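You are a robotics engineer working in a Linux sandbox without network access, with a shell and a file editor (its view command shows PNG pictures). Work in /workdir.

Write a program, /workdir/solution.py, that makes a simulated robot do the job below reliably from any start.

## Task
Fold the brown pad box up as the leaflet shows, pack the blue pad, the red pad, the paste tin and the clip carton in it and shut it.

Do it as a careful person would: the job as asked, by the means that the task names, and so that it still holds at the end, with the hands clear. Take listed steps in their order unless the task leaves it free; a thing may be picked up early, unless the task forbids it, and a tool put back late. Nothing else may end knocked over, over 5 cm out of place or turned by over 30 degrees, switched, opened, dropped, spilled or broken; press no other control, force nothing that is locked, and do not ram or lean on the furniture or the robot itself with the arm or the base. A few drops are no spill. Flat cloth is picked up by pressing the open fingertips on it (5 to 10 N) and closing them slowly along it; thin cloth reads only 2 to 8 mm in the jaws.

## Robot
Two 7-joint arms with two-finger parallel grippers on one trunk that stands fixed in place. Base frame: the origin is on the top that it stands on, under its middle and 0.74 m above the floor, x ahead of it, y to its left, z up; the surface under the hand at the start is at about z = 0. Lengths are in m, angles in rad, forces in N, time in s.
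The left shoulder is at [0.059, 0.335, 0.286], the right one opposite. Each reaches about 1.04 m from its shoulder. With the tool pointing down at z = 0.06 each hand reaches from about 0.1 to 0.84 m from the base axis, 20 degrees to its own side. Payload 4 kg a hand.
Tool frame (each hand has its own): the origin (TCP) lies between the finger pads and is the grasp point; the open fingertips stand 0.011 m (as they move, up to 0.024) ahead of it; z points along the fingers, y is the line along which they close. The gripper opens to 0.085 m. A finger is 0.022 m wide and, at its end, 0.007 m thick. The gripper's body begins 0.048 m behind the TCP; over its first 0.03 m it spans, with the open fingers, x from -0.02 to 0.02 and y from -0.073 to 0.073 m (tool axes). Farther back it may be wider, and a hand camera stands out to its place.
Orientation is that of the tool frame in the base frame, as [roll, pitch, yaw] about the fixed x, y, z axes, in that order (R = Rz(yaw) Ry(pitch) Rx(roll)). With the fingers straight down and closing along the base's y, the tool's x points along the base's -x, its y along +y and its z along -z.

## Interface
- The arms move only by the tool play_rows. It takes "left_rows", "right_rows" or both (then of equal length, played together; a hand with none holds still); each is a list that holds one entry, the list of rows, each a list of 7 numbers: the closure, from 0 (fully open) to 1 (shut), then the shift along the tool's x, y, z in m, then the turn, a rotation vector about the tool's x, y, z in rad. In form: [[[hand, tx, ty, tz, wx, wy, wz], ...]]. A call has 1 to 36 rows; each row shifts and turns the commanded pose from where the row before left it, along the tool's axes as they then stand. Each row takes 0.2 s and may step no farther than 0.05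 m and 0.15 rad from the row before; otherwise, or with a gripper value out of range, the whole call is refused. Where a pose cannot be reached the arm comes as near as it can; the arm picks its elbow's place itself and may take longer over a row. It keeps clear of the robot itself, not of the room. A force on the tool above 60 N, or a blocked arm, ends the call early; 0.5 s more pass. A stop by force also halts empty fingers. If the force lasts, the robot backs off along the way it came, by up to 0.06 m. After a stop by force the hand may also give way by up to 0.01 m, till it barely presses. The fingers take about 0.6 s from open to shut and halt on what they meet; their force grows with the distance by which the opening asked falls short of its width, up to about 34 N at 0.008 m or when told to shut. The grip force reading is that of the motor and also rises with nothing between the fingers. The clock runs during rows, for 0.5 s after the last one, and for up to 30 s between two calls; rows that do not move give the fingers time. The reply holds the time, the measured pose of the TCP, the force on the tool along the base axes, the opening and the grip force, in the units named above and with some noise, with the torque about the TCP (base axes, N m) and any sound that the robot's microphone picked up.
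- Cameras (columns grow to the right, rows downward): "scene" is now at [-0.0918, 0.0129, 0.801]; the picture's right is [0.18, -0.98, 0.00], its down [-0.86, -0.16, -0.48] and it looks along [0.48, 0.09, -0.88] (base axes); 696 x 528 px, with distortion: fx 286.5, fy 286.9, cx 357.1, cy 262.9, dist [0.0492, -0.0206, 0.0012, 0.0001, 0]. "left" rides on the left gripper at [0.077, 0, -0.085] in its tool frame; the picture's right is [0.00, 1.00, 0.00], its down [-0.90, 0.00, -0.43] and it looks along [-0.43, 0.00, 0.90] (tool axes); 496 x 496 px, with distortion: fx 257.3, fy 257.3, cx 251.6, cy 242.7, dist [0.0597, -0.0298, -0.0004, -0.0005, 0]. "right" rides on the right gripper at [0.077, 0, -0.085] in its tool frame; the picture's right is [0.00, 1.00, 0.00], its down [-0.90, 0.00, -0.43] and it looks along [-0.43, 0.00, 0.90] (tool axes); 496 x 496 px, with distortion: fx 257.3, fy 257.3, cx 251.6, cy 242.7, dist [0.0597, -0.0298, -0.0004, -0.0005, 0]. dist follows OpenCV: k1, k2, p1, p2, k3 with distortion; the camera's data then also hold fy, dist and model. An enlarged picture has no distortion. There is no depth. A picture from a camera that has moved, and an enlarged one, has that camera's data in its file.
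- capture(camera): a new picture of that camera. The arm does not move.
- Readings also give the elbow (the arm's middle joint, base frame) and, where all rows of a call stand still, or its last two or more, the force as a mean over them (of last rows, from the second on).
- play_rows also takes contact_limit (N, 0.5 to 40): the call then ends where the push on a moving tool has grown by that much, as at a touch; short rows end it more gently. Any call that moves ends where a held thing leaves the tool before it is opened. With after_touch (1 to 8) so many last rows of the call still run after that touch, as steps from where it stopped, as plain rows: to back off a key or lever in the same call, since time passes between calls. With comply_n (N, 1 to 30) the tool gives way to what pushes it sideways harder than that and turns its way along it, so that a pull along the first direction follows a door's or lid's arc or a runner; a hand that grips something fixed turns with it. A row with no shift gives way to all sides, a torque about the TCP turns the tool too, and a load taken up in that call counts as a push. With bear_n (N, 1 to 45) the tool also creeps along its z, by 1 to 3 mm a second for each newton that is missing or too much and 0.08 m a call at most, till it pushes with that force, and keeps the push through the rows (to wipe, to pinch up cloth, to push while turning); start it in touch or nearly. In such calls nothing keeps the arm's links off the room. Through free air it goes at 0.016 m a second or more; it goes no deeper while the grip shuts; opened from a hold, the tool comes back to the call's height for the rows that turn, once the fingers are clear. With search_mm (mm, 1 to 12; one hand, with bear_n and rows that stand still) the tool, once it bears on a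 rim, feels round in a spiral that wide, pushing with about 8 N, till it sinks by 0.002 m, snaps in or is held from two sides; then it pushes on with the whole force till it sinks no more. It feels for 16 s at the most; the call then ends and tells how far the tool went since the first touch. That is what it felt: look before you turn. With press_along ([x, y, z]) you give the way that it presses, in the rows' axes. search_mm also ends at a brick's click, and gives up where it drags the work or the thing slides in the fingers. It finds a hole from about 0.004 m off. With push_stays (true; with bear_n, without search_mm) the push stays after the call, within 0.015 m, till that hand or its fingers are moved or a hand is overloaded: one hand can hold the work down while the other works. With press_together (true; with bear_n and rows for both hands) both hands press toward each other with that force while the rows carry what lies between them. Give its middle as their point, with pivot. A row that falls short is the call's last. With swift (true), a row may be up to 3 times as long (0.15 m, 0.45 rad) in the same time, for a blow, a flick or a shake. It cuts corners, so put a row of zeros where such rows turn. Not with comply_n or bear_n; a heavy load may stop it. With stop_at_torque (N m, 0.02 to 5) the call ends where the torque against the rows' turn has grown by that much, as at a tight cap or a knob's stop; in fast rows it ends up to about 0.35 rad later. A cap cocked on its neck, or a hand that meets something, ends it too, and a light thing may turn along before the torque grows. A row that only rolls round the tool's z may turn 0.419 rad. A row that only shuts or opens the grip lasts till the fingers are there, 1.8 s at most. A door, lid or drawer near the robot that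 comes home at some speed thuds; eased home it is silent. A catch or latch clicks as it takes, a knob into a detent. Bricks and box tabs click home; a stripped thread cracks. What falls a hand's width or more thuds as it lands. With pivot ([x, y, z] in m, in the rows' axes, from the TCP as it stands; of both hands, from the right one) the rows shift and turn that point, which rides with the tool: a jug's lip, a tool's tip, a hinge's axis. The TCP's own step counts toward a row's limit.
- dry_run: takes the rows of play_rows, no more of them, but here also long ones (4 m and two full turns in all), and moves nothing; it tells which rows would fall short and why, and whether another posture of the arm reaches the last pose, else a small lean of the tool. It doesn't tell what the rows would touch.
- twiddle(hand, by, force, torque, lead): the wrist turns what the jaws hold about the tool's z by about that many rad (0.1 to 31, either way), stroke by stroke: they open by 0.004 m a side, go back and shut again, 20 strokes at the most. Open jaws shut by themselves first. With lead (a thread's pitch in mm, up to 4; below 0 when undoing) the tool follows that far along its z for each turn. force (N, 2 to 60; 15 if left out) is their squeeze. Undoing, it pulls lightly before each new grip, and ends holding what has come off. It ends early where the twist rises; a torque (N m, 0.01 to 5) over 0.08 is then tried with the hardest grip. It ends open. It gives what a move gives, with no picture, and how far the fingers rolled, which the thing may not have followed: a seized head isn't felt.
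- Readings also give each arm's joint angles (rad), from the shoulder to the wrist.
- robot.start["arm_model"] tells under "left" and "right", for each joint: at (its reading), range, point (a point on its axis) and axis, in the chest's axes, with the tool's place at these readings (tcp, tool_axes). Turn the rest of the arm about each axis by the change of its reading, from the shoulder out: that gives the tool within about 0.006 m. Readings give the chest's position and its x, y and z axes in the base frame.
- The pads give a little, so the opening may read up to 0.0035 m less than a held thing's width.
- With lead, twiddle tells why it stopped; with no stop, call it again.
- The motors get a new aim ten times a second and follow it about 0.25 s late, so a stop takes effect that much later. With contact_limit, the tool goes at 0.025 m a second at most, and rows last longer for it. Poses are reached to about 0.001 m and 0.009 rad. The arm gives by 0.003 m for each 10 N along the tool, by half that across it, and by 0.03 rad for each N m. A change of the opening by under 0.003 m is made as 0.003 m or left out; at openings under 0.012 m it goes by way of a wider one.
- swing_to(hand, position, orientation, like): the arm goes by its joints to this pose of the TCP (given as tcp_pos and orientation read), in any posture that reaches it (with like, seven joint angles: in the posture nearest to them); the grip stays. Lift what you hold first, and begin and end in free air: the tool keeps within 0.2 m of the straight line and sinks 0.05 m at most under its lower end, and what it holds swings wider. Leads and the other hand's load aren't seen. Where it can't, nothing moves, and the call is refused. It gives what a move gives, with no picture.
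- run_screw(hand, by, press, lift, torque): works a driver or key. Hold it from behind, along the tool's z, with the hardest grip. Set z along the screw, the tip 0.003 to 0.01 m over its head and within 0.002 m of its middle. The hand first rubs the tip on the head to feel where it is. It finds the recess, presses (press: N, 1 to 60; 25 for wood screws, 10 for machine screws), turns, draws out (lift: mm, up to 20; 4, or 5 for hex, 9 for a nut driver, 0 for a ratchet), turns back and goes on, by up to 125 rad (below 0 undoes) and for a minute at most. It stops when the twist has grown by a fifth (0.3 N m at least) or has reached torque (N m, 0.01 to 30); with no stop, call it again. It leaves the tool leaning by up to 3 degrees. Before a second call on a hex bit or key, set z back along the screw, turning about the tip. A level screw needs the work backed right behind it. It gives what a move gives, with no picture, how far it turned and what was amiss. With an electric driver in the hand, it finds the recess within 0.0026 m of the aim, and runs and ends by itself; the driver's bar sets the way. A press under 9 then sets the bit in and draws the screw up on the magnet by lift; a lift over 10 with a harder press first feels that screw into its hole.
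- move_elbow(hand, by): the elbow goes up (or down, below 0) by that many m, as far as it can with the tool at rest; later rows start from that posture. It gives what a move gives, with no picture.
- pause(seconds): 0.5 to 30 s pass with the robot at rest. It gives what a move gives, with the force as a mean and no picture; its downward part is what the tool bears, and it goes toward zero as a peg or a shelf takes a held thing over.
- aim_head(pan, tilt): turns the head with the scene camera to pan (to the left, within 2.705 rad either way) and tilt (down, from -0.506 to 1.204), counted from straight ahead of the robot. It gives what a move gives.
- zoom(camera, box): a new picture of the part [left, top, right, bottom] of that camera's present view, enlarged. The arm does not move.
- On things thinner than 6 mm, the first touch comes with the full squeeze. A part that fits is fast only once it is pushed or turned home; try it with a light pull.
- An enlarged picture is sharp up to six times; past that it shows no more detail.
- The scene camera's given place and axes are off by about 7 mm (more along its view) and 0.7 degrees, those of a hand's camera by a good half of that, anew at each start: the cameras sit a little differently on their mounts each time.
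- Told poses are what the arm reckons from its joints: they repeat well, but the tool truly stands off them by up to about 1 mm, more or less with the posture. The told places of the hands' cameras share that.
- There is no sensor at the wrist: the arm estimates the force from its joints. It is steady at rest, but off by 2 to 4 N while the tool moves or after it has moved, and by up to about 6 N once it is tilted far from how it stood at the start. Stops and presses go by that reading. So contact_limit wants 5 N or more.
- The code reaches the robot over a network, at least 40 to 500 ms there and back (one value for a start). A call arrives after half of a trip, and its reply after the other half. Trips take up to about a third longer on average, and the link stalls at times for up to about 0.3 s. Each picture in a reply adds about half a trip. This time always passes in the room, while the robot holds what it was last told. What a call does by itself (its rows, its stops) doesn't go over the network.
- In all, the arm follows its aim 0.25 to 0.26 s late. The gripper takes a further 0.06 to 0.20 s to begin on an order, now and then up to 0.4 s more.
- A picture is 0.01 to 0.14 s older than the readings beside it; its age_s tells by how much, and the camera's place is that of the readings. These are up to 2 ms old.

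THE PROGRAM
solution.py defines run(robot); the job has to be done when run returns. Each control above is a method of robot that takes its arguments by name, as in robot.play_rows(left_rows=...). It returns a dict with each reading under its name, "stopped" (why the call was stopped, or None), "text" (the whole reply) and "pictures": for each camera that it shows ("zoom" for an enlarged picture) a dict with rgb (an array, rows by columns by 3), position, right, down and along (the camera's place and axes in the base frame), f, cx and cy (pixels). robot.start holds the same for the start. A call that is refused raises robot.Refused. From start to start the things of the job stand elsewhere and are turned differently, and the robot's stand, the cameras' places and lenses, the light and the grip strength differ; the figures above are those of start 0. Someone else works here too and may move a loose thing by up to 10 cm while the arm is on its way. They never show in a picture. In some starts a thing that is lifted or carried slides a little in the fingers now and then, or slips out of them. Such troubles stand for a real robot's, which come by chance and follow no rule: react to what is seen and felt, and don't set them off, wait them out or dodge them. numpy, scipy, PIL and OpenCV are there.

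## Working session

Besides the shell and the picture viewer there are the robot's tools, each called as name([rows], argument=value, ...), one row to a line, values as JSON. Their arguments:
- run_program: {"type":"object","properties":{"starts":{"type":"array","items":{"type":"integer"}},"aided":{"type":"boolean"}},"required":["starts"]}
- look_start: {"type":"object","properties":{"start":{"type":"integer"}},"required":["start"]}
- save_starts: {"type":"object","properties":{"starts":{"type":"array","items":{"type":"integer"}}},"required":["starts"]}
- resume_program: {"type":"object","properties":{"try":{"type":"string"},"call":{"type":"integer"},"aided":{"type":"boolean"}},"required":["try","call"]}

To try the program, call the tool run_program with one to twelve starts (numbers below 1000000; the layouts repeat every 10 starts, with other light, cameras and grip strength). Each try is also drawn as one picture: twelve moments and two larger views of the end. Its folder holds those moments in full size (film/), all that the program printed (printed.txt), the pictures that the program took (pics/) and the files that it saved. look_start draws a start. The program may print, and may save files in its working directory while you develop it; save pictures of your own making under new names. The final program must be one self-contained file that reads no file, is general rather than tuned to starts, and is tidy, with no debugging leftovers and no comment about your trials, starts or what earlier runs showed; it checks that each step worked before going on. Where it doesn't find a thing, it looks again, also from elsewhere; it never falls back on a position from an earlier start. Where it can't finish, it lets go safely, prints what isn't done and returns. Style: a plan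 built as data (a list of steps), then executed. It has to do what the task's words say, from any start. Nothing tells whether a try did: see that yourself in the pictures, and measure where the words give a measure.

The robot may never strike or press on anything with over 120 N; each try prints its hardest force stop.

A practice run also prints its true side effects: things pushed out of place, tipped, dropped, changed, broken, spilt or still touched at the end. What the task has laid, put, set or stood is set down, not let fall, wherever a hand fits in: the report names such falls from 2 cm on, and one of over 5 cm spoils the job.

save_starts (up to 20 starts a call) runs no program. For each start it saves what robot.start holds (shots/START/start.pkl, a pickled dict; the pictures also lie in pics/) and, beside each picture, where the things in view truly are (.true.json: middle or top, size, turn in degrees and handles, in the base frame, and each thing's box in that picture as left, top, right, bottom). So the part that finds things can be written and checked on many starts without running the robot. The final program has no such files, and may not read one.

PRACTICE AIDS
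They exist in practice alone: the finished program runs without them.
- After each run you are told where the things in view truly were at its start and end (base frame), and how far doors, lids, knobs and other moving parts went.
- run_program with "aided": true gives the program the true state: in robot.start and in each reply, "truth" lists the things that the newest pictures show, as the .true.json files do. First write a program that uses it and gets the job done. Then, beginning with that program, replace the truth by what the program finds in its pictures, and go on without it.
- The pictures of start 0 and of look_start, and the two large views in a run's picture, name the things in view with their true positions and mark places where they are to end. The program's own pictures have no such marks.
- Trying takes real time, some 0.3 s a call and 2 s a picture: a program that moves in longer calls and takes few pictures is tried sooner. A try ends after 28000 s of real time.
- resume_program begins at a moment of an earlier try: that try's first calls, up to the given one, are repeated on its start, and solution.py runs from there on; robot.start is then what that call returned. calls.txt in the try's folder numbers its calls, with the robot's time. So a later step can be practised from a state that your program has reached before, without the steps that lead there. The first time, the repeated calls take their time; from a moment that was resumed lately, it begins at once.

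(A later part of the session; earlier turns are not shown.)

```bash
cd /workdir; wc -l src/*.py; cat src/d_strokes.py
```

```text
   193 src/a_geom.py
   266 src/b_arm.py
   269 src/c_rig.py
   478 src/c_sight.py
   855 src/d_strokes.py
   464 src/e_job.py
    14 src/f_run.py
     4 src/m1.py
    12 src/m2.py
     7 src/m3.py
    18 src/m4.py
    16 src/m5.py
    43 src/m6.py
     8 src/m7.py
     4 src/mr.py
   112 src/x_dev.py
  2763 total
# ---------------------------------------------------------------- strokes of the fingers
# Poses are worked out in the box's own frame; a Hand goes through them at the place where the box lies.

ORIGIN = Box((0, 0, 0))
STIFFNESS = np.array([1500.0, 2600.0])  # of the arm at the fingertip, level and upright, N/m
SIDEWAYS = (0, 15, -15, 28, -28, 40, -40)


def grid(vs, us):
    return list(itertools.product(vs, us))


BASE_SPOTS = grid((-0.04, 0, 0.035), (-0.07, -0.035, 0, 0.035, 0.07))
REAR_SPOTS = grid((-0.045, -0.02), (-0.085, -0.06, -0.03, 0, 0.03, 0.06, 0.085))
MIDDLE_SPOTS = grid((-0.02, 0.005, 0.025), (-0.085, -0.055, -0.025, 0.025, 0.055, 0.085))
LID_SPOTS = grid((-0.145, -0.18), (-0.09, -0.06, -0.02, 0.02, 0.06, 0.09))
TUCK_SPOTS = grid((-0.16, -0.175), (-0.08, -0.04, 0, 0.04, 0.08))
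FRONT_PARTS = ("front", "rim", "inner")
LID_PARTS = ("back", "lid", "tuck", "left wing", "right wing")


def half_span(axes, way):
    """How far the tip of the shut fingers extends from its middle along a direction."""
    return FINGER_HALF_WIDTH * abs(axes[:, 0] @ way) + FINGER_THICKNESS * abs(axes[:, 1] @ way)


def stylus(point, axes, *normals):
    """Shut fingers whose tip rests against the planes through a point that have these normals."""
    middle = point + sum(normal * half_span(axes, normal) for normal in normals)
    return Pose(middle - axes[:, 2] * SHUT_REACH, axes, 0.0)


def edge_on(point, axes, toward, normal):
    """Shut fingers that touch a face at a point, with that edge of their tip that lies toward a direction."""
    across = unit(toward - axes[:, 2] * (toward @ axes[:, 2]))
    middle = -across * half_span(axes, across)
    middle = middle + normal * (half_span(axes, normal) - middle @ normal)
    return Pose(point + middle - axes[:, 2] * SHUT_REACH, axes, 0.0)


def free_leans(leans, count=8, cameras=4):
    """(penalty, orientation) for fingers that may lean and face any way."""
    for lean in leans:
        for toward in np.arange(count if lean else 1) * 2 * np.pi / count:
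            for camera in np.arange(cameras) * 2 * np.pi / cameras:
                yield (lean / 40) ** 2, leaning(level(toward), lean, level(toward + camera))


def square_leans(out, sideways, outward, cameras=(0, 1, 2, 3)):
    """(penalty, orientation) for fingers that keep one face square to a level direction."""
    for side, radial, camera in itertools.product(sideways, outward, cameras):
        axes = turn(out, rad(side)) @ leaning(out, radial, turn(UP, camera * np.pi / 2) @ out)
        yield (side / 40) ** 2 + (radial / 20) ** 2, axes


class Hand:
    """One hand at work on the box in a chosen way, with poses and forces in the box's own frame."""

    def __init__(self, job, way):
        self.job, self.rig, self.name = job, job.rig, way.hand
        self.axes, self.place, self.keys = way.option.axes, way.option.place, way.option.keys

    def world(self, poses):
        rotation, shift = self.job.box.frame()
        return [Pose(rotation @ pose.at + shift, rotation @ pose.axes, pose.opening) for pose in poses]

    def move(self, *poses, **options):
        ended = self.rig.move(self.name, *self.world(poses), **options)
        show(self.rig, self.name, sys._getframe(1).f_code.co_name[:4] + str(sys._getframe(1).f_lineno))  #D
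        if not ended:
            raise Stuck(f"the {self.name} hand was stopped")

    def shift(self, by, **options):
        self.rig.shift(self.name, self.job.box.way(*by), **options)

    def withdraw(self, by):
        self.rig.shift(self.name, -by * self.rig.aim[self.name].axes[:, 2])

    def grip(self, opening):
        self.rig.grip(self.name, opening)

    def bear(self, push, idle=None):
        self.rig.bear(self.name, push, idle)

    def force(self):
        return self.rig.force(self.name) @ self.job.box.frame()[0]

    def lag(self):
        return self.rig.lag(self.name) @ self.job.box.frame()[0]

    def opening(self):
        return self.rig.measured(self.name).opening


class Stroke:
    """Something that one hand does to the box while the other holds it."""

    moving = ()                      # the panels that it moves
    stages = ()                      # the folds at each key pose
    result = {}                      # the folds that it leaves
    locks = {}                       # those of them that can no longer give
    spots = BASE_SPOTS               # where the other hand may hold the box down
    meetings = ((slice(None), -1),)  # key poses of the two hands that occur together
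    hover = HOVER
    hold = 35                        # the push of the hand that holds, N
    fair = 1.3                       # what it costs where there is plenty of room

    def perform(self, hand, helper):
        place = hand.job.box.place
        self.settle(helper)
        hand.job.glance(cameras=("scene", hand.name))
        if apart(hand.job.box.place, place) > 0.015:
            raise Stuck("the box has moved")
        self.work(hand, helper)

    def work(self, hand, helper):
        raise NotImplementedError

    def let_go(self, hand):
        """Free the hand that works, after a stroke that went wrong."""

    def outcomes(self):
        """Guesses at the folds that it may leave."""
        return [{}, self.result]

    def done(self, folds):
        return all(folds[name] > angle - 15 for name, angle in self.result.items())

    def rehearsal(self, *hands):
        """The key poses of each hand, side by side as they occur."""
        beats = [(k, theirs) for mine, theirs in self.meetings for k in np.atleast_1d(np.arange(len(hands[0].keys))[mine])]
        return {hand.name: hand.world([hand.keys[k] for k in keys]) for hand, keys in zip(hands, zip(*beats))}

    def settle(self, helper):
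        """The other hand takes hold."""
        spot = helper.keys[1]
        helper.move(*[spot._replace(at=spot.at + UP * height) for height in (0.012, 0.002)])
        helper.bear(self.hold)

    def choices(self):
        """(penalty, orientation, place) for each way of doing it."""
        raise NotImplementedError

    def keys(self, axes, place):
        """The poses that stand for the whole stroke."""
        raise NotImplementedError

    def twist(self, place, spots):
        """A penalty for each spot, by how readily the box would turn when held there."""
        return norm(spots, axis=1) * 3

    def helper(self, box):
        return Hold(self.spots, self.swept(box))

    def swept(self, box):
        return np.vstack([box.folded(stage).standing() for stage in ({}, *self.stages)])

    def obstacles(self, box):
        return [(box.standing(), 0)] + [(box.folded(stage).standing(self.moving), FINGERTIPS) for stage in self.stages]

    def menus(self, box):
        """The options of each hand that takes part, in the box's own frame."""
        box = box.moved(ORIGIN.place)
        helper, own = self.helper(box), self.menu(box)
        return [own] if helper is None else [own, own if helper is self else helper.menu(box)]

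    def menu(self, box):
        options = []
        for penalty, axes, place in self.choices():
            keys = self.keys(axes, place)
            options.append(Option(penalty, [hovering(keys[0], self.hover)] + keys, axes, place))
        return make_menu(options, self.obstacles(box))


class Hold(Stroke):
    """Shut fingers that press the box on the bench."""

    def __init__(self, spots, around):
        self.spots, self.around = spots, around

    def choices(self):
        return [(penalty, axes, spot) for penalty, axes in free_leans((0, 15, 28, 40)) for spot in self.spots]

    def keys(self, axes, place):
        return [stylus(np.array([*place, CARD]), axes, UP)]

    def obstacles(self, box):
        return [(box.standing(), 0), (self.around, 0)]


class Crease(Stroke):
    """Take a flat flap up by its edge and fold it past upright, so that it keeps a set."""

    outside, hold = 0.009, 40
    easing = (35, 60), (1, 0.6)  # the share of the push along the flap that is kept at these angles

    def __init__(self, flap, places, over, rest, spots=BASE_SPOTS, carried=(), press=0, edge=13):
        self.flap, self.places, self.over, self.spots, self.press, self.edge = flap, places, over, spots, press, edge
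        self.moving = (flap, *carried)
        self.hinge, self.out = (np.array([*pair, 0.0]) for pair in PANELS[flap][1:3])
        self.length = max(((ORIGIN.spread(name, PANELS[name].outline) - self.hinge) @ self.out).max() for name in self.moving)
        self.stages = [{}, {flap: 60}, {flap: over}]
        self.result = {flap: rest}

    def choices(self):
        return [(penalty + 0.3 * (camera % 2), axes, place) for camera in range(4) for place in self.places
                for penalty, axes in square_leans(self.out, SIDEWAYS, (0, -10), [camera])]

    def twist(self, place, spots):
        return (((spots - self.hinge[:2]) @ np.cross(UP, self.out)[:2] - place) / 0.055) ** 2

    def outcomes(self):
        """The ears on a side may have been bent back."""
        ears = {name: -28 for name in self.moving if "ear" in name}
        return super().outcomes() + [{**self.result, **ears}] * bool(ears)

    def tip(self, axes, place, s, z):
        """The tip s out from the hinge and z over the bench."""
        return stylus(self.hinge + np.cross(UP, self.out) * place + self.out * s + UP * z, axes, self.out, UP)

    @staticmethod
    def under(radius, degrees):
        """(s, z) of a point on the flap's outer face."""
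        c, s = np.cos(rad(degrees)), np.sin(rad(degrees))
        return radius * c + CARD / 2 * s, CARD / 2 + radius * s - CARD / 2 * c

    def thrust(self, push, degrees):
        return push * np.interp(degrees, *self.easing)

    def lifting(self, push, degrees):
        """Where to send the tip so that it pushes along the flap and carries its edge by friction."""
        c, s = np.cos(rad(degrees)), np.sin(rad(degrees))
        along = self.thrust(push, degrees)
        across = 0.35 * self.edge * np.interp(degrees, (0, 12, 35, 60), (0.2, 1, 1, 0.7))
        return self.under(self.length, degrees) + (along * np.array([-c, -s]) + across * np.array([-s, c])) / STIFFNESS

    def tipping(self):
        angles = np.linspace(80, self.over, 9)
        return [self.under(self.length * np.interp(a, (110, 140), (0.6, 0.9)), a) for a in angles]

    def keys(self, axes, place):
        spots = [(self.length + self.outside, 0), self.under(0.7 * self.length, 60), self.tipping()[-1]]
        return [self.tip(axes, place, *spot) for spot in spots]

    def follow(self, hand, spots, beyond):
        hand.move(*[self.tip(hand.axes, hand.place, s + beyond, z) for s, z in spots])

    def lift(self, hand, push):
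        """Carry the edge up by friction. Tells how far beyond its expected place the edge lies, or None if it slipped."""
        outside, pushing = self.length + self.outside, self.length - push / STIFFNESS[0]
        self.follow(hand, [(outside, 0.014), (outside, 0.003), (outside - 0.002, -0.003), (self.length, -0.003),
                           (pushing, -0.003), (pushing, -0.003)], 0)
        beyond = hand.lag() @ self.out - push / STIFFNESS[0]
        for angles in ((2, 2), (3, 3), (9, 15), (21, 27, 33)):
            self.follow(hand, [self.lifting(push, a) for a in angles], beyond)
            felt = hand.force() @ (self.out * np.cos(rad(angles[-1])) + UP * np.sin(rad(angles[-1])))
            wanted = self.thrust(push, angles[-1])
            if felt < 0.3 * wanted:
                return None
            s, z = self.lifting(push, angles[-1]) + [beyond + hand.lag() @ self.out, hand.lag()[2]]
            beyond -= np.clip((wanted - felt) / 1800, -0.002, 0.004)
        self.follow(hand, [self.lifting(push, a) for a in (40, 47, 54, 60)], beyond)
        return float(np.clip(s - np.sqrt(max(self.length ** 2 - z ** 2, 0)), -0.003, 0.003))

    def lies_flat(self, box):
        return box.folds[self.flap] < 15

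    def loosen(self, hand):
        for push in self.edge * np.array([1, 1.25, 1.5]):
            beyond = self.lift(hand, push)
            if beyond is not None:
                return beyond
            hand.shift(UP * 0.006)
        raise Stuck(f"the {self.flap} slipped off the fingertip")

    def work(self, hand, helper):
        beyond = self.loosen(hand) if self.lies_flat(hand.job.box) else 0.0
        print('   beyond', beyond)  #D
        # The flap stays a little raised, so the tip can now come under it.
        self.follow(hand, [(self.length + 0.005, z) for z in (self.lifting(self.edge, 60)[1], 0.003)], beyond)
        idle = hand.force()[2]
        depth = self.length * np.sin(rad(22)) - 0.004
        scoop = [np.subtract(self.under(self.length - 0.003, a), (0, depth)) for a in range(22, 60, 7)]
        self.follow(hand, scoop + self.tipping(), beyond)
        if self.press:
            hand.bear(self.press, idle)
        self.follow(hand, self.tipping()[::-2] + [(0.03, 0.7 * self.length)], beyond)


class TopCrease(Crease):
    """The top of the front wall has two creases. Either may give, but under a light push it is the one next to the wall."""

    easing = (12, 22), (1, 0.55)

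    def __init__(self):
        super().__init__("rim", (0, 0.03, -0.03), 140, 64, carried=("inner", "front"), edge=20)

    def lies_flat(self, box):
        return box.folds["rim"] + box.folds["inner"] < 15

    def outcomes(self):
        return super().outcomes() + [{"rim": 10, "inner": 44}]

    def done(self, folds):
        return folds["rim"] + folds["inner"] > 45


class Ear(Stroke):
    """Sweep an ear round its hinge, well past square."""

    back, hold = -58, 28

    def __init__(self, ear, over):
        self.ear, self.over, self.panel = ear, over, PANELS[ear]
        self.length = np.ptp(self.panel.outline, axis=0)[0]
        self.moving = (ear,)
        self.stages = [{}, {ear: 10}, {ear: 80}, {ear: over}]
        self.result = {ear: 0.6 * (over - 27)}

    def turned(self, degrees):
        return ORIGIN.folded({self.panel.parent: 88, self.ear: degrees})

    def choices(self):
        """Fingers that lean over the ear would press it down on the bench."""
        normals = np.array([self.turned(degrees).way(0, 0, -1, self.ear) for degrees in (0, 35, 80, 115)])
        leans = [(max((normals @ axes[:, 2]).max(), 0), penalty, axes) for penalty, axes in free_leans((0, 10, 22, 34))]
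        return [(penalty + 5 * over, axes, None) for over, penalty, axes in leans if over < 0.19]

    def against(self, axes, degrees, off=0.0):
        """The tip low on the ear and far from its hinge, where the push does not bend the side over."""
        box, (v, u) = self.turned(degrees), self.panel.hinge
< truncated lines 350-581 >
... axes, place) for place in (0, 0.025, -0.025)
                for penalty, axes in square_leans(AHEAD, SIDEWAYS[:3], (30,), (1, 3))]

    @staticmethod
    def stopping(axes, place, off=0.0):
        return edge_on(np.array([0.0655 + off, place, 0.025]), axes, -AHEAD, AHEAD)

    @staticmethod
    def on_tuck(axes, place, lid, tuck, off=0.0):
        box = ORIGIN.folded({"back": 90, "lid": lid, "tuck": tuck})
        return edge_on(box.at(-0.2425, place, -off, "tuck"), axes, -AHEAD, box.way(0, 0, -1, "tuck"))

    def keys(self, axes, place):
        return [self.stopping(axes, place), self.on_tuck(axes, place, Close.ajar, 45), self.on_tuck(axes, place, 78, 100)]



# ---------------------------------------------------------------- sliding the box and carrying things

def detour(start, via, goal, room, scale, count):
    """A short path of even steps, near a first guess, along which room(points) stays above zero as far as it can."""
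    random = np.random.default_rng(0)
    blend = np.maximum(1 - np.abs(np.linspace(0, 4, 25)[:, None] - np.arange(5)), 0)
    corners = np.array([start, (start + via) / 2, via, (via + goal) / 2, goal])
    for scatter in np.geomspace(0.07, 0.004, 40):
        trials = corners + blend[::6, 1:4] @ random.normal(0, scatter, (50, 3, len(start))) / scale
        trials[0] = corners
        paths = blend @ trials
        steps = norm(np.diff(paths, axis=1) * scale, axis=-1)
        costs = np.sqrt(24 * (steps ** 2).sum(1)) + 20 * (np.maximum(-room(paths)[:, 1:], 0) * (0.02 + steps) * 12).sum(1)
        corners = trials[costs.argmin()]
    along = np.append(0, np.cumsum(steps[costs.argmin()]))
    even = np.linspace(0, along[-1], count + 1)
    return np.column_stack([np.interp(even, along, column) for column in paths[costs.argmin()].T]), costs.min()


class Slide(Stroke):
    """Both hands press on the flat blank and take it through some places."""

    hold, tolerance = 10, 0.025
    spots = (grid((0.135, 0.085, 0.0, -0.085, -0.14, -0.2), (-0.09, 0, 0.09))
             + grid((0.085, 0, -0.085), (-0.138, 0.138)) + grid((-0.24,), (-0.07, 0, 0.07)))

    def __init__(self, box, places):
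        self.steps = [Box([*box.local(Box(place).at(0, 0))[:2], place[2] - box.place[2]]) for place in places]
        self.meetings = [(k, k) for k in range(len(places) + 1)]

    def choices(self):
        return [(penalty, axes, spot) for penalty, axes in free_leans((0, 25), 6) for spot in self.spots]

    def keys(self, axes, place):
        return [stylus(step.at(*place, CARD), axes, UP) for step in self.steps]

    def twist(self, place, spots):
        return (0.22 / np.maximum(norm(spots - place, axis=1), 0.01)) ** 3

    def helper(self, box):
        return self

    def perform(self, hand, helper):
        rig, paths = hand.rig, {}
        for one in (hand, helper):
            self.settle(one)
            depth = rig.aim[one.name].at[2] - one.keys[1].at[2]
            paths[one.name] = [pose._replace(at=pose.at + UP * depth) for pose in one.world(one.keys[1:])]
        count = int(max(norm(b.at - a.at) for path in paths.values() for a, b in zip(path, path[1:])) / 0.012) + 1
        ended = rig.play({name: [a._replace(at=at) for a, b in zip(path, path[1:])
                                 for at in np.linspace(a.at, b.at, count + 1)[1:]]
                          for name, path in paths.items()}, contact_limit=22)
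        for one in (hand, helper): show(rig, one.name, 'drag')  #D
        if not ended:
            raise Stuck("a fingertip caught on the bench")


class Tow(Slide):
    """One hand pinches a side that stands, and takes the box through some places."""

    tolerance = 0.008

    def __init__(self, box, places):
        super().__init__(box, places)
        self.sides = [side for side, name in ((1, "left side"), (-1, "right side")) if box.folds[name] > 60]

    def choices(self):
        return [(penalty, axes, (v, side * 0.119, 0.03)) for side in self.sides for v in (0, 0.03, -0.03)
                for penalty, axes in square_leans(LEFT, SIDEWAYS, (0,), (1, 3))]

    def keys(self, axes, place):
        turned = [step.frame()[0] @ axes for step in self.steps]
        return [Pose(step.at(*place) - axes[:, 2] * SHUT_REACH, axes, 0.03) for step, axes in zip(self.steps, turned)]

    def obstacles(self, box):
        return [(box.standing(), FINGERTIPS)] * 2

    def helper(self, box):
        return None

    def perform(self, hand):
        hand.move(hand.keys[1])
        hand.grip(0)
        hand.move(*[key._replace(opening=0) for key in hand.keys[1:]], step=0.015)
        self.let_go(hand)

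    def let_go(self, hand):
        hand.grip(0.03)


TRAY = np.array([[-0.066, -0.1135], [0.053, 0.1135]])  # (v, u) of the floor on which the lid's flaps do not come down
OVER_WALL = 0.06


def footprint(name, thing):
    """Points on and in the outline of a thing's underside."""
    outline = OUTLINES[name]
    flat = fill(outline.points[outline.vertices], 0.006)
    flat = flat[outside_by(outline, flat) < 1e-4]
    return flat @ turn(UP, thing.heading)[:, :2].T + thing.at


def in_box(box, thing):
    return Thing(box.local(thing.at), thing.heading - box.place[2])


def on_bench(box, thing):
    return Thing(box.at(*thing.at), thing.heading + box.place[2])


class Pack:
    """Take a thing from above and set it down in the tray, with its length across the tray."""

    fair, result = 2.0, {}

    def __init__(self, name, width, lengthwise, spot):
        self.name, self.width, self.lengthwise = name, width, lengthwise
        self.usual = self.spot = np.array(spot)
        self.cameras = (np.pi / 2, -np.pi / 2) if lengthwise else (0, np.pi)
        self.round = OUTLINES[name] is DISC

    def swept(self, box):
        return box.standing()

    def menus(self, box):
        return None

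    @staticmethod
    def room(points, packed):
        """How far sets of points keep inside the tray's floor and from the things on it, all in the box's own frame."""
        gaps = [(points[..., :2] - TRAY[0]).min(-1), (TRAY[1] - points[..., :2]).min(-1)]
        gaps += [outside_by(OUTLINES[name], (points - thing.at) @ turn(UP, thing.heading)) for name, thing in packed.items()]
        return np.min(gaps, (0, -1))

    def done(self, thing, packed):
        return self.room(footprint(self.name, thing), packed) > -0.002

    def choose_spot(self, packed):
        """Of the spots with room for the thing and the fingers, take the one nearest to the usual."""
        closing, across = (LEFT, AHEAD) if self.lengthwise else (AHEAD, LEFT)
        fingers = [s * (self.width / 2 + 0.011) * closing + t * FINGER_HALF_WIDTH * across for s, t in grid((1, -1), (-1, 0, 1))]
        shape = np.vstack([footprint(self.name, Thing(np.zeros(3), np.pi / 2)), fingers])
        spots = self.usual + np.array(grid(np.arange(-24, 25) * 0.003, np.arange(-48, 49) * 0.003))
        knuckles = np.column_stack([spots[:, 0], np.abs(spots[:, 1])]) + (self.width / 2 + 0.03) * closing[:2]
        spots = spots[(knuckles < TRAY[1]).all(1)]
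        room = self.room(spots[:, None] @ np.eye(2, 3) + shape, packed)
        if room.max() < 0.001:
            raise Failed("there is no room for it in the tray")
        self.spot = spots[np.argmin(norm(spots - self.usual, axis=1) + 40 * np.maximum(0.004 - room, 0))]

    def holding(self, arm, at, camera, opening, most=3):
        """The grip on the thing when its underside is at a point; near the shoulder the wrist has to lean away."""
        away = (at - arm.shoulder) * [1, 1, 0]
        axes = leaning(unit(away), np.clip((0.27 - norm(away)) * 170, 0, most), level(camera))
        return Pose(at - axes[:, 2] * (reach(self.width) + 0.002), axes, opening)

    def taking(self, arm, thing, camera):
        return self.holding(arm, thing.at, camera, min(self.width + 0.018, FULL_OPENING))

    def paths(self, arms, hand, bench, thing, box):
        """Ways for the thing's underside, on either side of the mast: low, but over the wall of the tray."""
        lid = box.standing(set(PANELS) - set(LID_PARTS))
        lid = lid[lid[:, 2] > 0.042][::2] * [1, 1, 0]
        keep_off = [(np.array(spot), distance) for spot, distance in (
            ((0.02, 0, 0), 0.135), ((-0.05, 0, 0), 0.135), (arms[hand].column[0], 0.21), (arms[OTHER[hand]].column[0], 0.16))]

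        def room(points):
            points = points @ np.eye(2, 3)
            return np.min([norm(points - spot, axis=-1) - distance for spot, distance in keep_off]
                          + [bench.support(points) - 0.05, bench.apart(points) - 0.06,
                             gap(points[..., None, :], 0.0, lid, 0.07)], 0)

        start, goal = thing.at[:2], box.at(*self.spot)[:2]
        vias = [(start + goal) / 2]
        if to_segment(np.zeros(2), start, goal) < 0.16:
            vias = [side * 0.17 * unit(goal - start)[::-1] * [1, -1] for side in (1, -1)]
        for via in vias:
            points = detour(start, via, goal, room, 1.0, 12)[0] @ np.eye(2, 3)
            outside = (np.abs(box.local(points)[:, :2]) - [0.066, 0.121]).max(1)
            points[:, 2] = np.where(outside < 0.11, OVER_WALL, 0.043)
            if gap(points * [1, 1, 0], 0.0, lid, 0.05) > 0 and bench.support(points).min() > 0.01:
                yield points

    def menu(self, arms, hand, bench, things, box):
        thing = things[self.name]
        neighbours = np.vstack([footprint(name, other) for name, other in things.items() if name != self.name]) * [1, 1, 0]
        picks = np.arange(8) * np.pi / 4 if self.round else np.add(self.cameras, thing.heading)
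        arm, options = arms[hand], []
        for points in self.paths(arms, hand, bench, thing, box):
            along = np.linspace(0, 1, len(points))
            for pick, put, extra, timing in itertools.product(picks, self.cameras, (0, -1, 1), (1, 0.5, 2)):
                spin = wrap(box.place[2] + np.pi / 2 + put - pick) + 2 * np.pi * extra
                if abs(spin) < 4.5:
                    take = self.taking(arm, thing, pick)
                    fingers = hand_spheres(take.opening)[0][:2] @ take.axes.T + take.at
                    crowding = 150 * max(0.014 - gap(fingers * [1, 1, 0], 0, neighbours, 0), 0)
                    carried = [self.holding(arm, point, pick + spin * f ** timing, self.width, 3 + 40 * f * (1 - f))
                               for point, f in zip(points, along)]
                    leave = self.holding(arm, box.at(*self.spot, CARD), pick + spin, self.width)
                    options.append(Option(crowding + 0.15 * abs(spin) + 0.2 * abs(np.log(timing)),
                                          [hovering(take, 0.12), take, *carried, leave], None, pick - thing.heading))
        if not options:
            return None
        obstacles = [(box.standing(), FINGERTIPS * (k > 1)) for k in range(len(options[0].keys))]
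        return make_menu(options, obstacles)._replace(first=8)

    def camera(self, hand, thing):
        """The heading of the hand's camera for a grip on the thing, next to the one that it has."""
        now = np.arctan2(*hand.rig.aim[hand.name].axes[1::-1, 0])
        return now if self.round else now + wrap(2 * (thing.heading + self.cameras[0] - now)) / 2

    def take(self, hand, thing):
        """Feel for the surface beside the thing, centre the fingers on it and grip it."""
        rig, name, arm = hand.rig, hand.name, hand.rig.arms[hand.name]
        above = self.taking(arm, at_height(thing, 0.036), self.camera(hand, thing))
        rig.move(name, hovering(above, 0.08), above, step=0.02)
        rig.shift(name, -UP * 0.05, step=0.003, contact_limit=8)
        floor = rig.measured(name).at[2] - reach(above.opening)
        print('   floor %.4f' % floor, end=' '); show(rig, name, 'touch')  #D
        floor = float(np.clip(floor, 0, None))
        if floor > 0.024:
            raise Stuck("the fingers met something on the way down")
        rig.shift(name, UP * 0.004)
        seen = hand.job.sighting(self.name, [hand.job.eyes.view(name)], at_height(thing, floor), 0.02, CLOSE_UP)
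        if seen is None:
            raise Stuck(f"the {self.name} is not between the fingers")
        rig.move(name, self.taking(arm, seen, self.camera(hand, thing)), step=0.004)
        hand.grip(0)
        show(rig, name, 'grip')  #D
        if abs(hand.opening() - self.width) > 0.012:
            raise Stuck(f"the fingers did not get hold of the {self.name}")

    def carry(self, hand, *poses, **options):
        """Tells whether the hand went all the way; the thing is looked for under the hand if it has slipped out."""
        rig = hand.rig
        ended = rig.move(hand.name, *[pose._replace(opening=0) for pose in poses], carrying=True, **options)
        hand.job.things[self.name] = self.underside(hand)
        if hand.opening() < self.width - 0.012 or "held thing" in (rig.reading["stopped"] or ""):
            raise Stuck(f"the {self.name} slipped out of the fingers")
        return ended

    def underside(self, hand):
        """Where the thing is if it sits in the middle of the grip."""
        pose = hand.rig.measured(hand.name)
        return Thing(pose.at + pose.axes[:, 2] * (reach(self.width) + 0.002), np.arctan2(*pose.axes[1::-1, 0]) - self.cameras[0])

    def put(self, hand, limit):
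        """See how the thing sits in the fingers, and lower it till it rests on its spot."""
        job, leave = hand.job, hand.keys[-1]
        job.glance(cameras=("scene", hand.name))
        meant = self.underside(hand)
        seen = job.sighting(self.name, job.views[-1:], meant, 0.025, CLOSE_UP) or meant
        camera = np.arctan2(*leave.axes[1::-1, 0])
        camera += wrap(2 * (job.box.place[2] + np.pi / 2 + self.cameras[0] - camera)) / 2
        print('   in hand', (seen.at - meant.at) @ hand.rig.aim[hand.name].axes * 1e3)  #D
        above, below = (self.holding(hand.rig.arms[hand.name], job.box.at(*self.spot, z) + meant.at - seen.at, camera, 0)
                        for z in (OVER_WALL, -0.001))
        self.carry(hand, above, step=0.01)
        self.carry(hand, below, step=0.003, contact_limit=limit)
        show(hand.rig, hand.name, 'down %.4f' % self.underside(hand).at[2])  #D
        if self.underside(hand).at[2] < CARD + 0.013:
            return True
        self.carry(hand, above, step=0.01)
        return False

    def perform(self, hand, thing):
        self.take(hand, thing)
        if not (self.carry(hand, *hand.keys[2:-1], step=0.02) and any(self.put(hand, limit) for limit in (8, 11, 14))):
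            raise Stuck(f"the {self.name} met something on its way")
        hand.grip(self.width + 0.008)

    def let_go(self, hand):
        """Set down whatever is still between the fingers."""
        if hand.rig.aim[hand.name].opening == 0 and hand.opening() > 0.012:
            hand.rig.shift(hand.name, -UP * max(self.underside(hand).at[2], 0.002), step=0.003, contact_limit=8, carrying=True)
            hand.grip(min(hand.opening() + 0.008, FULL_OPENING))
```

```bash
cd /workdir; cat src/e_job.py
```

```text
# ---------------------------------------------------------------- the job

def side(name):
    return Crease(name + " side", (0, 0.04, -0.04), 145, 88, carried=(name + " front ear", name + " back ear"), press=25)


def wing(name):
    return Crease(name + " wing", (0, 0.012, -0.012), 160, 97, LID_SPOTS, press=10)


PLAN = [
    ("fold the left side up", side("left")),
    ("fold the right side up", side("right")),
    ("turn the left front ear in", Ear("left front ear", 150)),
    ("turn the right front ear in", Ear("right front ear", 150)),
    ("turn the left back ear in", Ear("left back ear", 165)),
    ("turn the right back ear in", Ear("right back ear", 165)),
    ("crease the top of the front wall", TopCrease()),
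    ("raise the front wall", RaiseFront()),
    ("roll it over the ears till its tabs sit in the slots", Pinch()),
    ("fold the left wing of the lid up", wing("left")),
    ("fold the right wing of the lid up", wing("right")),
    ("fold the tuck of the lid up", Crease("tuck", (0, 0.04, -0.04, 0.075, -0.075), 105, 41, TUCK_SPOTS, edge=21)),
    ("raise the back wall", RaiseBack()),
    ("pack the blue pad", Pack("blue pad", 0.045, False, (-0.028, -0.054))),
    ("pack the red pad", Pack("red pad", 0.045, False, (-0.028, 0.054))),
    ("pack the paste tin", Pack("paste tin", 0.044, True, (0.0235, 0.055))),
    ("pack the clip carton", Pack("clip carton", 0.07, True, (0.0235, -0.035))),
    ("shut the lid", Close()),
]


def around(point, radius):
    return point + radius * np.array([AHEAD, LEFT, -AHEAD, -LEFT])


class Job:
    """What is known of the box and the things, and how each kind of step is done and checked."""

    def __init__(self, robot):
        self.rig = Rig(robot)
        self.eyes = Eyes(self.rig)
        self.box, self.firm, self.views = ORIGIN, {}, []
        self.things, self.packed = {}, {}
        self.places, self.place = {}, None

    # ------------------------------------------------------------ looking

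    def glance(self, guesses=({},), loose=(), cameras=CAMERAS, least=0.55):
        """Follow the box from where the arms stand, from each guess at its folds; the loose creases may stand anyhow.

        Gives the best fit and those that do about as well, or none if the pictures do not show the box clearly."""
        boxes = [self.box.folded(guess) for guess in guesses]
        views = self.views = self.eyes.look(np.vstack([box.points() for box in boxes]), cameras)
        note(self, views, 'look', loose)  #D
        fits = [track(box, views, self.firm) for box in boxes]
        if loose:
            fits += [align(unfolded(fit, views, loose), views, self.firm) for fit in fits]
        scores = np.array([evidence(fit, views) for fit in fits])
        check(self, fits[scores.argmax()], views, loose, fits, scores)  #D
        fits = [fits[n] for n in np.argsort(-scores) if scores[n] > scores.max() - 15]
        if clearness(fits[0], views) < least:
            return []
        self.box = fits[0]
        return fits

    def face_box(self):
        self.eyes.face(self.box.at(-0.05, 0))

    def look(self, guesses=({},), loose=()):
        """Find the box: where it was, then with the arms out of the way, then with its folds sprung back, then anywhere."""
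        for attempt in range(5):
            if attempt:
                self.stand_clear(room=0.05 * attempt)
            if attempt > 1:
                loose = tuple(name for name in PANELS if name in loose or self.box.folds[name] > 8 and name not in self.firm)
            if attempt > 2:
                self.box = discover(self.box, self.eyes.panorama(0.4 * (attempt - 3)), self.firm)
                self.face_box()
            fits = self.glance(guesses, loose)
            if fits:
                return fits
        raise Failed("the box is not to be seen")

    def sighting(self, name, views, expected, radius, least=0.55):
        """The thing where the pictures show it on the bench, within a radius of the expected place and at its height; or None."""
        found = recognise(name, views, expected, radius, self.rig.bench)
        check_thing(self, name, views, found, expected, radius)  #D
        return found[0][1] if found and found[0][0] > least else None

    def spot(self, name, views, expected=ANYWHERE, radius=0.65):
        """The same for a thing that may lie on the board or lower; its likeliest places are looked at enlarged."""
        bench, judged = self.rig.bench, []
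        found = recognise(name, views, at_height(expected, 0.007), radius, bench)
        check_thing(self, name, views, found, at_height(expected, 0.007), radius)  #D
        for score, guess in found:
            if score > 0.3 and len(judged) < 3 and all(norm(guess.at - other.at) > 0.03 for other in judged):
                judged.append(guess)
                floor = 0.012 if bench.board[Bench.cells(guess.at)[:2]] or not bench.board.any() else 0.002
                thing = self.sighting(name, views + [self.eyes.closeup(around(guess.at, 0.07))], at_height(guess, floor), 0.03)
                if thing:
                    return thing
        return None

    def seek(self, name):
        """Find a thing: near where it was, then with the arms out of the way, then anywhere on the bench."""
        last = self.things[name]
        for attempt in range(4):
            if attempt:
                self.stand_clear(last.at, 0.06 * attempt)
            if attempt > 1:
                thing = self.spot(name, self.eyes.panorama(0.4 * (attempt - 2)))
                self.face_box()
            else:
                thing = self.spot(name, self.eyes.look(around(last.at, 0.13), CAMERAS), last, 0.15 + 0.05 * attempt)
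            if thing:
                self.things[name] = thing
                return
        raise Failed(f"the {name} is not to be seen")

    def look_round(self):
        """Find the box, the things and the clear part of the bench; the arms go out of the way if one is not seen."""
        rig, eyes = self.rig, self.eyes
        for attempt, offset in enumerate((0, 0.4, -0.3)):
            if attempt:
                self.stand_clear(0.3 * AHEAD, 0.1 * attempt)
            views = eyes.panorama(offset)
            note(self, views, 'round', ())  #D
            box = eyes.learn(discover(ORIGIN, views, self.firm), views)
            views = [eyes.read(view.picture, "scene") for view in views]
            rig.bench = survey(views, rig.shape(), np.zeros(GROUND.shape[:2], bool))
            self.things = {name: self.spot(name, views) for name in LOOKS}
            self.box = box or ORIGIN
            if box and all(self.things.values()) and self.glance(cameras=("scene",)):
                rig.bench = survey(views, rig.shape(), board_under(self.things.values()))
                return
        raise Failed("the box or one of the things is not to be seen")

    def calibrate(self, hands):
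        """Look at the flat blank from two opposite sides, which shows how the cameras sit on their mounts."""
        rig = self.rig
        menu = make_menu([Option(6 * norm(np.add(spot, (0.03, 0))),
                                 [Pose([*spot, 0.2] + 0.03 * level(a), tool_axes(-UP, level(a)), 0.0)], None, a)
                          for spot in grid((-0.1, -0.03, 0.04, 0.1), (-0.07, 0, 0.07)) for a in np.arange(12) * np.pi / 6])

        def cost(couple):
            a, b = couple
            return a.cost + b.cost + 2 * np.cos(a.option.place - b.option.place) + 0.1 * np.abs(a.joints - b.joints).max()

        for _ in range(3):
            self.face_box()
            views = []
            for hand in hands:
                found = ways(rig.arms, hand, placed(menu, self.box), rig.bench, rig.joints(hand))
                for way in min(itertools.combinations(found[:150], 2), key=cost, default=()):
                    if rig.take_places([way], self.obstacles()):
                        views.append(self.eyes.view(hand))
            self.stand_clear()
            views += self.eyes.look(self.box.points(), ("scene",))
            note(self, views, 'calib', ())  #D
            box = self.eyes.learn(self.box, views)
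            if box:
                self.box = box
                check(self, box, views)  #D
                return
            self.look()
        raise Failed("the cameras do not agree on where the box lies")

    def obstacles(self):
        return self.box.standing()

    # ------------------------------------------------------------ choosing

    def teams(self, stroke, menus, box, count=1, now=False, tried=()):
        """The cheapest ways to do a stroke, as (cost, worker, helper); now counts in the travel from the present postures."""
        rig, found = self.rig, []

        def ways_of(hand, menu, most):
            return ways(rig.arms, hand, placed(menu, box), rig.bench, rig.joints(hand) if now else None, most, tried)

        for hand, other in OTHER.items():
            workers = ways_of(hand, menus[0], 80 if now else 30)
            if len(menus) == 1:
                found += [(way.cost, way) for way in workers]
            elif workers:
                found += pairs(workers, ways_of(other, menus[1], 300), stroke, count)
        return sorted(found, key=lambda team: team[0])[:count]

    def carries(self, pack, box, tried=()):
        """The ways to take a thing to the tray, the cheapest first."""
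        rig, found = self.rig, []
        for hand in HANDS:
            menu = pack.menu(rig.arms, hand, rig.bench, self.things, box)
            found += ways(rig.arms, hand, menu, rig.bench, rig.joints(hand), tried=tried)
        return sorted(found, key=lambda way: way.cost)

    def roomy_places(self, swept):
        """The present place, then those where the blank lies on the bench and its flaps clear the robot, with penalties."""
        bench, arms = self.rig.bench, self.rig.arms.values()
        places = np.array([self.box.place, *itertools.product(CELLS[24:-24:2], CELLS[16:-16:2], rad(np.arange(-180, 180, 15)))])
        body, flat = (np.vstack([ORIGIN.spread(name, PANELS[name].outline) for name in names])
                      for names in (("base", "lid"), PANELS))
        places = places[bench.support(scattered(body, places)).min(1) > 0.01]
        margin = bench.margin(scattered(flat, places)).min(1)
        places, margin = places[margin > 0.012], margin[margin > 0.012]
        swept = np.unique(np.round(swept / 0.03), axis=0) * 0.03
        room = to_capsules(scattered(swept, places), 0, MAST + [arm.column for arm in arms])
        far = np.max([norm(places[:, :2] - arm.shoulder[:2], axis=1) for arm in arms], 0)
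        penalty = (6 * np.maximum(1 - room / 0.14, 0) ** 2 + 3 * np.maximum(1 - margin / 0.06, 0) ** 2
                   + 10 * np.maximum(far - 0.65, 0))
        order = np.argsort(penalty + 2 * apart(places, self.box.place))
        order = order[room[order] > 0.03][:300]
        here = penalty[order][apart(places[order], self.box.place) == 0]
        return np.vstack([self.box.place, places[order]]), np.append(here.min(initial=np.inf), penalty[order])

    def awkwardness(self, step, box, menus):
        """How much more a step costs at a place than where there is plenty of room."""
        found = [team[0] for team in self.teams(step, menus, box)] if menus else [way.cost for way in self.carries(step, box)]
        return max(min(found, default=np.inf) - step.fair, 0)

    def choose_places(self, first, shunned=()):
        """Choose a place for the box at each step from this one on, so that all have room and it is seldom moved.

        The cheapest sequence is found from hopeful guesses, which are replaced by true costs along it till none is left."""
        steps = [step for _, step in PLAN]
        steps = steps[steps.index(first):]
        states = [ORIGIN.folded(self.box.folds)]
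        for step in steps:
            states.append(states[-1].folded(step.result))
        menus = [step.menus(state) for step, state in zip(steps, states)]
        places, penalty = self.roomy_places(np.vstack([step.swept(state) for step, state in zip(steps, states)]))
        distance = apart(places[:, None], places)
        moves = np.where(distance > 0, 1.2 + 5 * distance, 0)
        standing = np.tile(penalty / len(PLAN), (len(steps), 1))
        standing[0] += sum(6 * np.exp(-(apart(places, place) / 0.05) ** 2) for place in shunned)
        extra, known = np.zeros(standing.shape), np.zeros(standing.shape, bool)
        trouble, checked = np.ones(len(steps)), set()
        count = 0; t0 = time.time()  #D
        while True:
            total, sources = np.where(np.arange(len(places)), np.inf, 0), []
            for k in range(len(steps)):
                through = total[:, None] + moves * (1 if len(states[k].standing()) else 0.4)
                sources.append(through.argmin(0))
                total = through.min(0) + extra[k] + standing[k]
            if not np.isfinite(total.min()):
                raise Failed("there is no room to work on the box")
            path = [total.argmin()]
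            for source in sources[:0:-1]:
                path.insert(0, source[path[0]])
            doubts = [k for k, n in enumerate(path) if not known[k, n]]
            tows = [(k, a, b) for k, (a, b) in enumerate(zip([0] + path, path))
                    if a != b and (k, a, b) not in checked and len(states[k].standing())]
            if tows:
                k, a, b = tows[0]
                checked.add(tows[0])
                if self.course(states[k].moved(places[a]), places[b])[1] > 0.003:
                    moves += 3 * np.exp(-(distance[a, :, None] ** 2 + distance[b] ** 2) / 0.06 ** 2) * (distance > 0)
                    moves[a, b] += 30
                    print('   no tow', k, places[a], places[b])  #D
            elif doubts:
                k = max(doubts, key=trouble.__getitem__)
                n = path[k]
                cost = self.awkwardness(steps[k], states[k].moved(places[n]), menus[k])
                extra[k] = np.where(known[k], extra[k], np.maximum(extra[k], min(cost, 4) * np.exp(-(distance[n] / 0.05) ** 2)))
                extra[k, n], known[k, n] = cost + cost ** 2 / 4, True
                trouble[k] += 0.3 * (min(cost, 8) - trouble[k])
                count += 1  #D
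            else:
                print('places', total.min(), count, len(places), '%.0fs' % (time.time() - t0), extra[range(len(path)), path].round(1))  #D
                for k, n in enumerate(path): (k == 0 or n != path[k - 1]) and print('   from', k, places[n] * [1, 1, 57.3])  #D
                self.places.update(zip(steps, places[path]))
                self.place = self.places[first]
                return

    # ------------------------------------------------------------ doing

    def course(self, box, goal):
        """Places that lead the box to a goal, and by how much it comes too near to something on the way."""
        rig, here, shape = self.rig, box.place, box.moved(ORIGIN.place)
        rim = np.vstack([shape.spread(name, panel.outline) for name, panel in PANELS.items()])
        standing = np.unique(np.round(shape.standing() / 0.02), axis=0) * 0.02
        middles = np.array([[0.0, 0, 0], [-0.1, 0, 0]])
        posts = MAST[:-1] + [arm.column for arm in rig.arms.values()]

        def room(places):
            free = to_capsules(scattered(standing, places), 0.02, posts) if len(standing) else 1
            return np.minimum(np.minimum(rig.bench.margin(scattered(rim, places)).min(-1) - 0.02, free),
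                              rig.bench.support(scattered(middles, places)).min(-1) - 0.06)

        spin = wrap(goal[2] - here[2])
        goals = [np.append(goal[:2], here[2] + a) for a in (spin, spin - 2 * np.pi * np.sign(spin))[:1 + (abs(spin) > 2)]]
        path = np.linspace(here, goals[0], 25)
        least = min(room(path[[0, -1]]).min(), 0)
        if room(path).min() < least - 0.002:
            path = min((detour(here, (here + end) / 2, end, room, np.array([1, 1, 0.2]), 24) for end in goals),
                       key=lambda found: found[1])[0]
        return path, least - room(path).min() - 0.005

    def slide(self):
        """Bring the box to the place chosen for the work, in as few legs as the arms' reach allows.

        Once the lid is up, the sides cannot be pinched any more and the box stays where it is."""
        kind = Tow if len(self.box.standing()) else Slide
        for _ in range(8):
            if apart(self.box.place, self.place) < kind.tolerance or self.box.folds["back"] > 60:
                return
            course, found = self.course(self.box, self.place)[0], []
            for share in (24, 18, 12, 6):
                stroke = kind(self.box, course[:share + 1:3])
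                found += [(cost + (24 - share) / 3, course[share], stroke, team)
                          for cost, *team in self.teams(stroke, stroke.menus(self.box), self.box, 2, True)]
                if any(entry[0] < (30 - share) / 3 for entry in found):
                    break
            for _, goal, stroke, team in sorted(found, key=lambda entry: entry[0])[:5]:
                print('slide', self.box.place, '->', goal, [(w.hand, w.option.place) for w in team])  #D
                hands = self.take_up(stroke, team)
                if hands:
                    if apart(self.box.place, course[0]) < 0.012:
                        if self.attempt(stroke, *hands):
                            self.box = self.box.moved(goal)
                        self.look()
                    break
            else:
                return

    def take_up(self, stroke, team):
        """Bring the hands over the box and look at it from there; gives the hands, if the arms can go on."""
        hands = [Hand(self, way) for way in team]
        if self.rig.take_places(team[::-1], self.obstacles()) and self.rig.reaches(stroke.rehearsal(*hands)):
            if self.glance():
                return hands
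            self.look()
        return None

    def attempt(self, step, hand, *others):
        """Go through a step and lift the hands; tells whether nothing got in its way."""
        finished = False
        try:
            step.perform(hand, *others)
            finished = True
        except (Stuck, self.rig.robot.Refused) as trouble:
            print(f"  {trouble}")
        finally:
            if not finished:
                step.let_go(hand)
            self.rig.rise(hand.name, OTHER[hand.name])
        return finished

    def stand_clear(self, point=None, room=0.02):
        """Take both arms away from the box, or from a point, and out of the head's sight of it."""
        points = self.box.points()[::12] if point is None else around(point * [1, 1, 0], 0.06)
        sight = np.linspace(points, MAST[-1][0], 8)[:-2].reshape(-1, 3)
        for hand in HANDS * 2:
            self.rig.stand_aside(hand, sight, self.obstacles(), room)

    def approach(self, stroke, tried):
        """Bring both hands over the box for a stroke; ways like those tried before are shunned."""
        shunned = []
        for attempt in range(12):
            if attempt in (4, 8):
                shunned += [self.box.place, self.place]
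                self.choose_places(stroke, shunned)
            if apart(self.box.place, self.place) > (0.02 if attempt else 0.03):
                self.slide()
            planned = self.box.place
            found = self.teams(stroke, stroke.menus(self.box), self.box, 3, True, tried)
            print('  costs', ['%.1f' % f[0] for f in found])  #D
            if not found or found[0][0] > stroke.fair + 2.5 and not attempt:
                continue
            _, *team = found[0]
            print('  ', *['%s z%s x%s %s c%.1f' % (w.hand, w.option.axes[:, 2].round(2), w.option.axes[:, 0].round(1), w.option.place, w.cost) for w in team])  #D
            hands = self.take_up(stroke, team)
            if apart(self.box.place, planned) > 0.015:
                continue
            tried += team
            if hands:
                return hands
        raise Failed("the arms find no way to the box")

    def fold(self, stroke):
        """Do a stroke, and again till the box shows its result."""
        tried = []
        for _ in range(5):
            hands = self.approach(stroke, tried)
            guesses = [{**self.box.folds, **outcome} for outcome in stroke.outcomes()]
            self.attempt(stroke, *hands)
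            fits = self.glance(guesses, stroke.moving)
            if len({stroke.done(fit.folds) for fit in fits}) != 1:
                self.stand_clear()
                fits = self.look(guesses, stroke.moving)
            show(self.rig, hands[0].name, 'REST')  #D
            for fit in fits:
                if stroke.done(fit.folds):
                    self.box = fit.folded(stroke.locks)
                    self.firm.update(stroke.locks)
                    return
            print('   AGAIN')  #D
        raise Failed("the card does not stay as it should")

    def fetch(self, pack, tried):
        """Bring a hand over a thing and look at it from there; gives the hand, if nothing has been moved meanwhile."""
        rig, place, planned = self.rig, self.box.place, self.things[pack.name]
        pack.choose_spot(self.packed)
        for way in self.carries(pack, self.box, tried)[:6]:
            print('  ', way.hand, '%.1f' % way.cost, pack.spot)  #D
            tried.append(way)
            if rig.take_places([way], self.obstacles()) and rig.reaches({way.hand: way.option.keys[1:]}):
                self.glance(cameras=("scene", way.hand))
                thing = self.sighting(pack.name, self.views[-1:], planned, 0.02, CLOSE_UP)
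                turned = thing and not pack.round and np.cos(2 * (thing.heading - planned.heading)) < 0.8
                if not thing or turned or apart(self.box.place, place) > 0.015:
                    return None
                self.things[pack.name] = thing
                return Hand(self, way)
        if not pack.done(in_box(self.box, planned), {}):
            self.place = self.box.place + np.append(0.05 * unit(self.box.at(0, 0) - planned.at)[:2], 0)
        return None

    def pack(self, pack):
        """Take a thing to the tray, and again till it is seen to lie there; the box makes way if no hand can get at it.

        What has slipped into the tray is taken again and set down, if the fingers fit round it."""
        tried, doubts = [], 0
        for _ in range(12):
            self.things.update({name: on_bench(self.box, thing) for name, thing in self.packed.items()})
            self.packed.pop(pack.name, None)
            self.seek(pack.name)
            thing = in_box(self.box, self.things[pack.name])
            if pack.done(thing, self.packed):
                if not doubts:
                    print('   packed', thing.at, '%.0f' % np.rad2deg(thing.heading))  #D
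                    self.packed[pack.name] = thing
                    return
                doubts -= 1
            if apart(self.box.place, self.place) > 0.03:
                self.slide()
            hand = self.fetch(pack, tried)
            if hand:
                doubts = 0 if self.attempt(pack, hand, self.things[pack.name]) else 1
            self.look()
        raise Failed(f"the {pack.name} does not come to lie in the tray")

    def prepare(self):
        """Find everything, and bring the blank to where there is room to fold it."""
        self.look_round()
        self.calibrate(("left",))
        self.choose_places(PLAN[0][1])
        self.slide()
        self.calibrate(HANDS)

    def do(self, step):
        """Do a step of the plan; the things are looked at once more before the lid hides them."""
        self.place = self.places[step]
        if isinstance(step, Close):
            for pack in [other for other in self.places if isinstance(other, Pack)]:
                self.pack(pack)
        (self.fold if isinstance(step, Stroke) else self.pack)(step)

    def leave(self):
        """Take the hands away from the work."""
        self.rig.rise(*HANDS)
        if self.rig.bench:
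            self.stand_clear()
```

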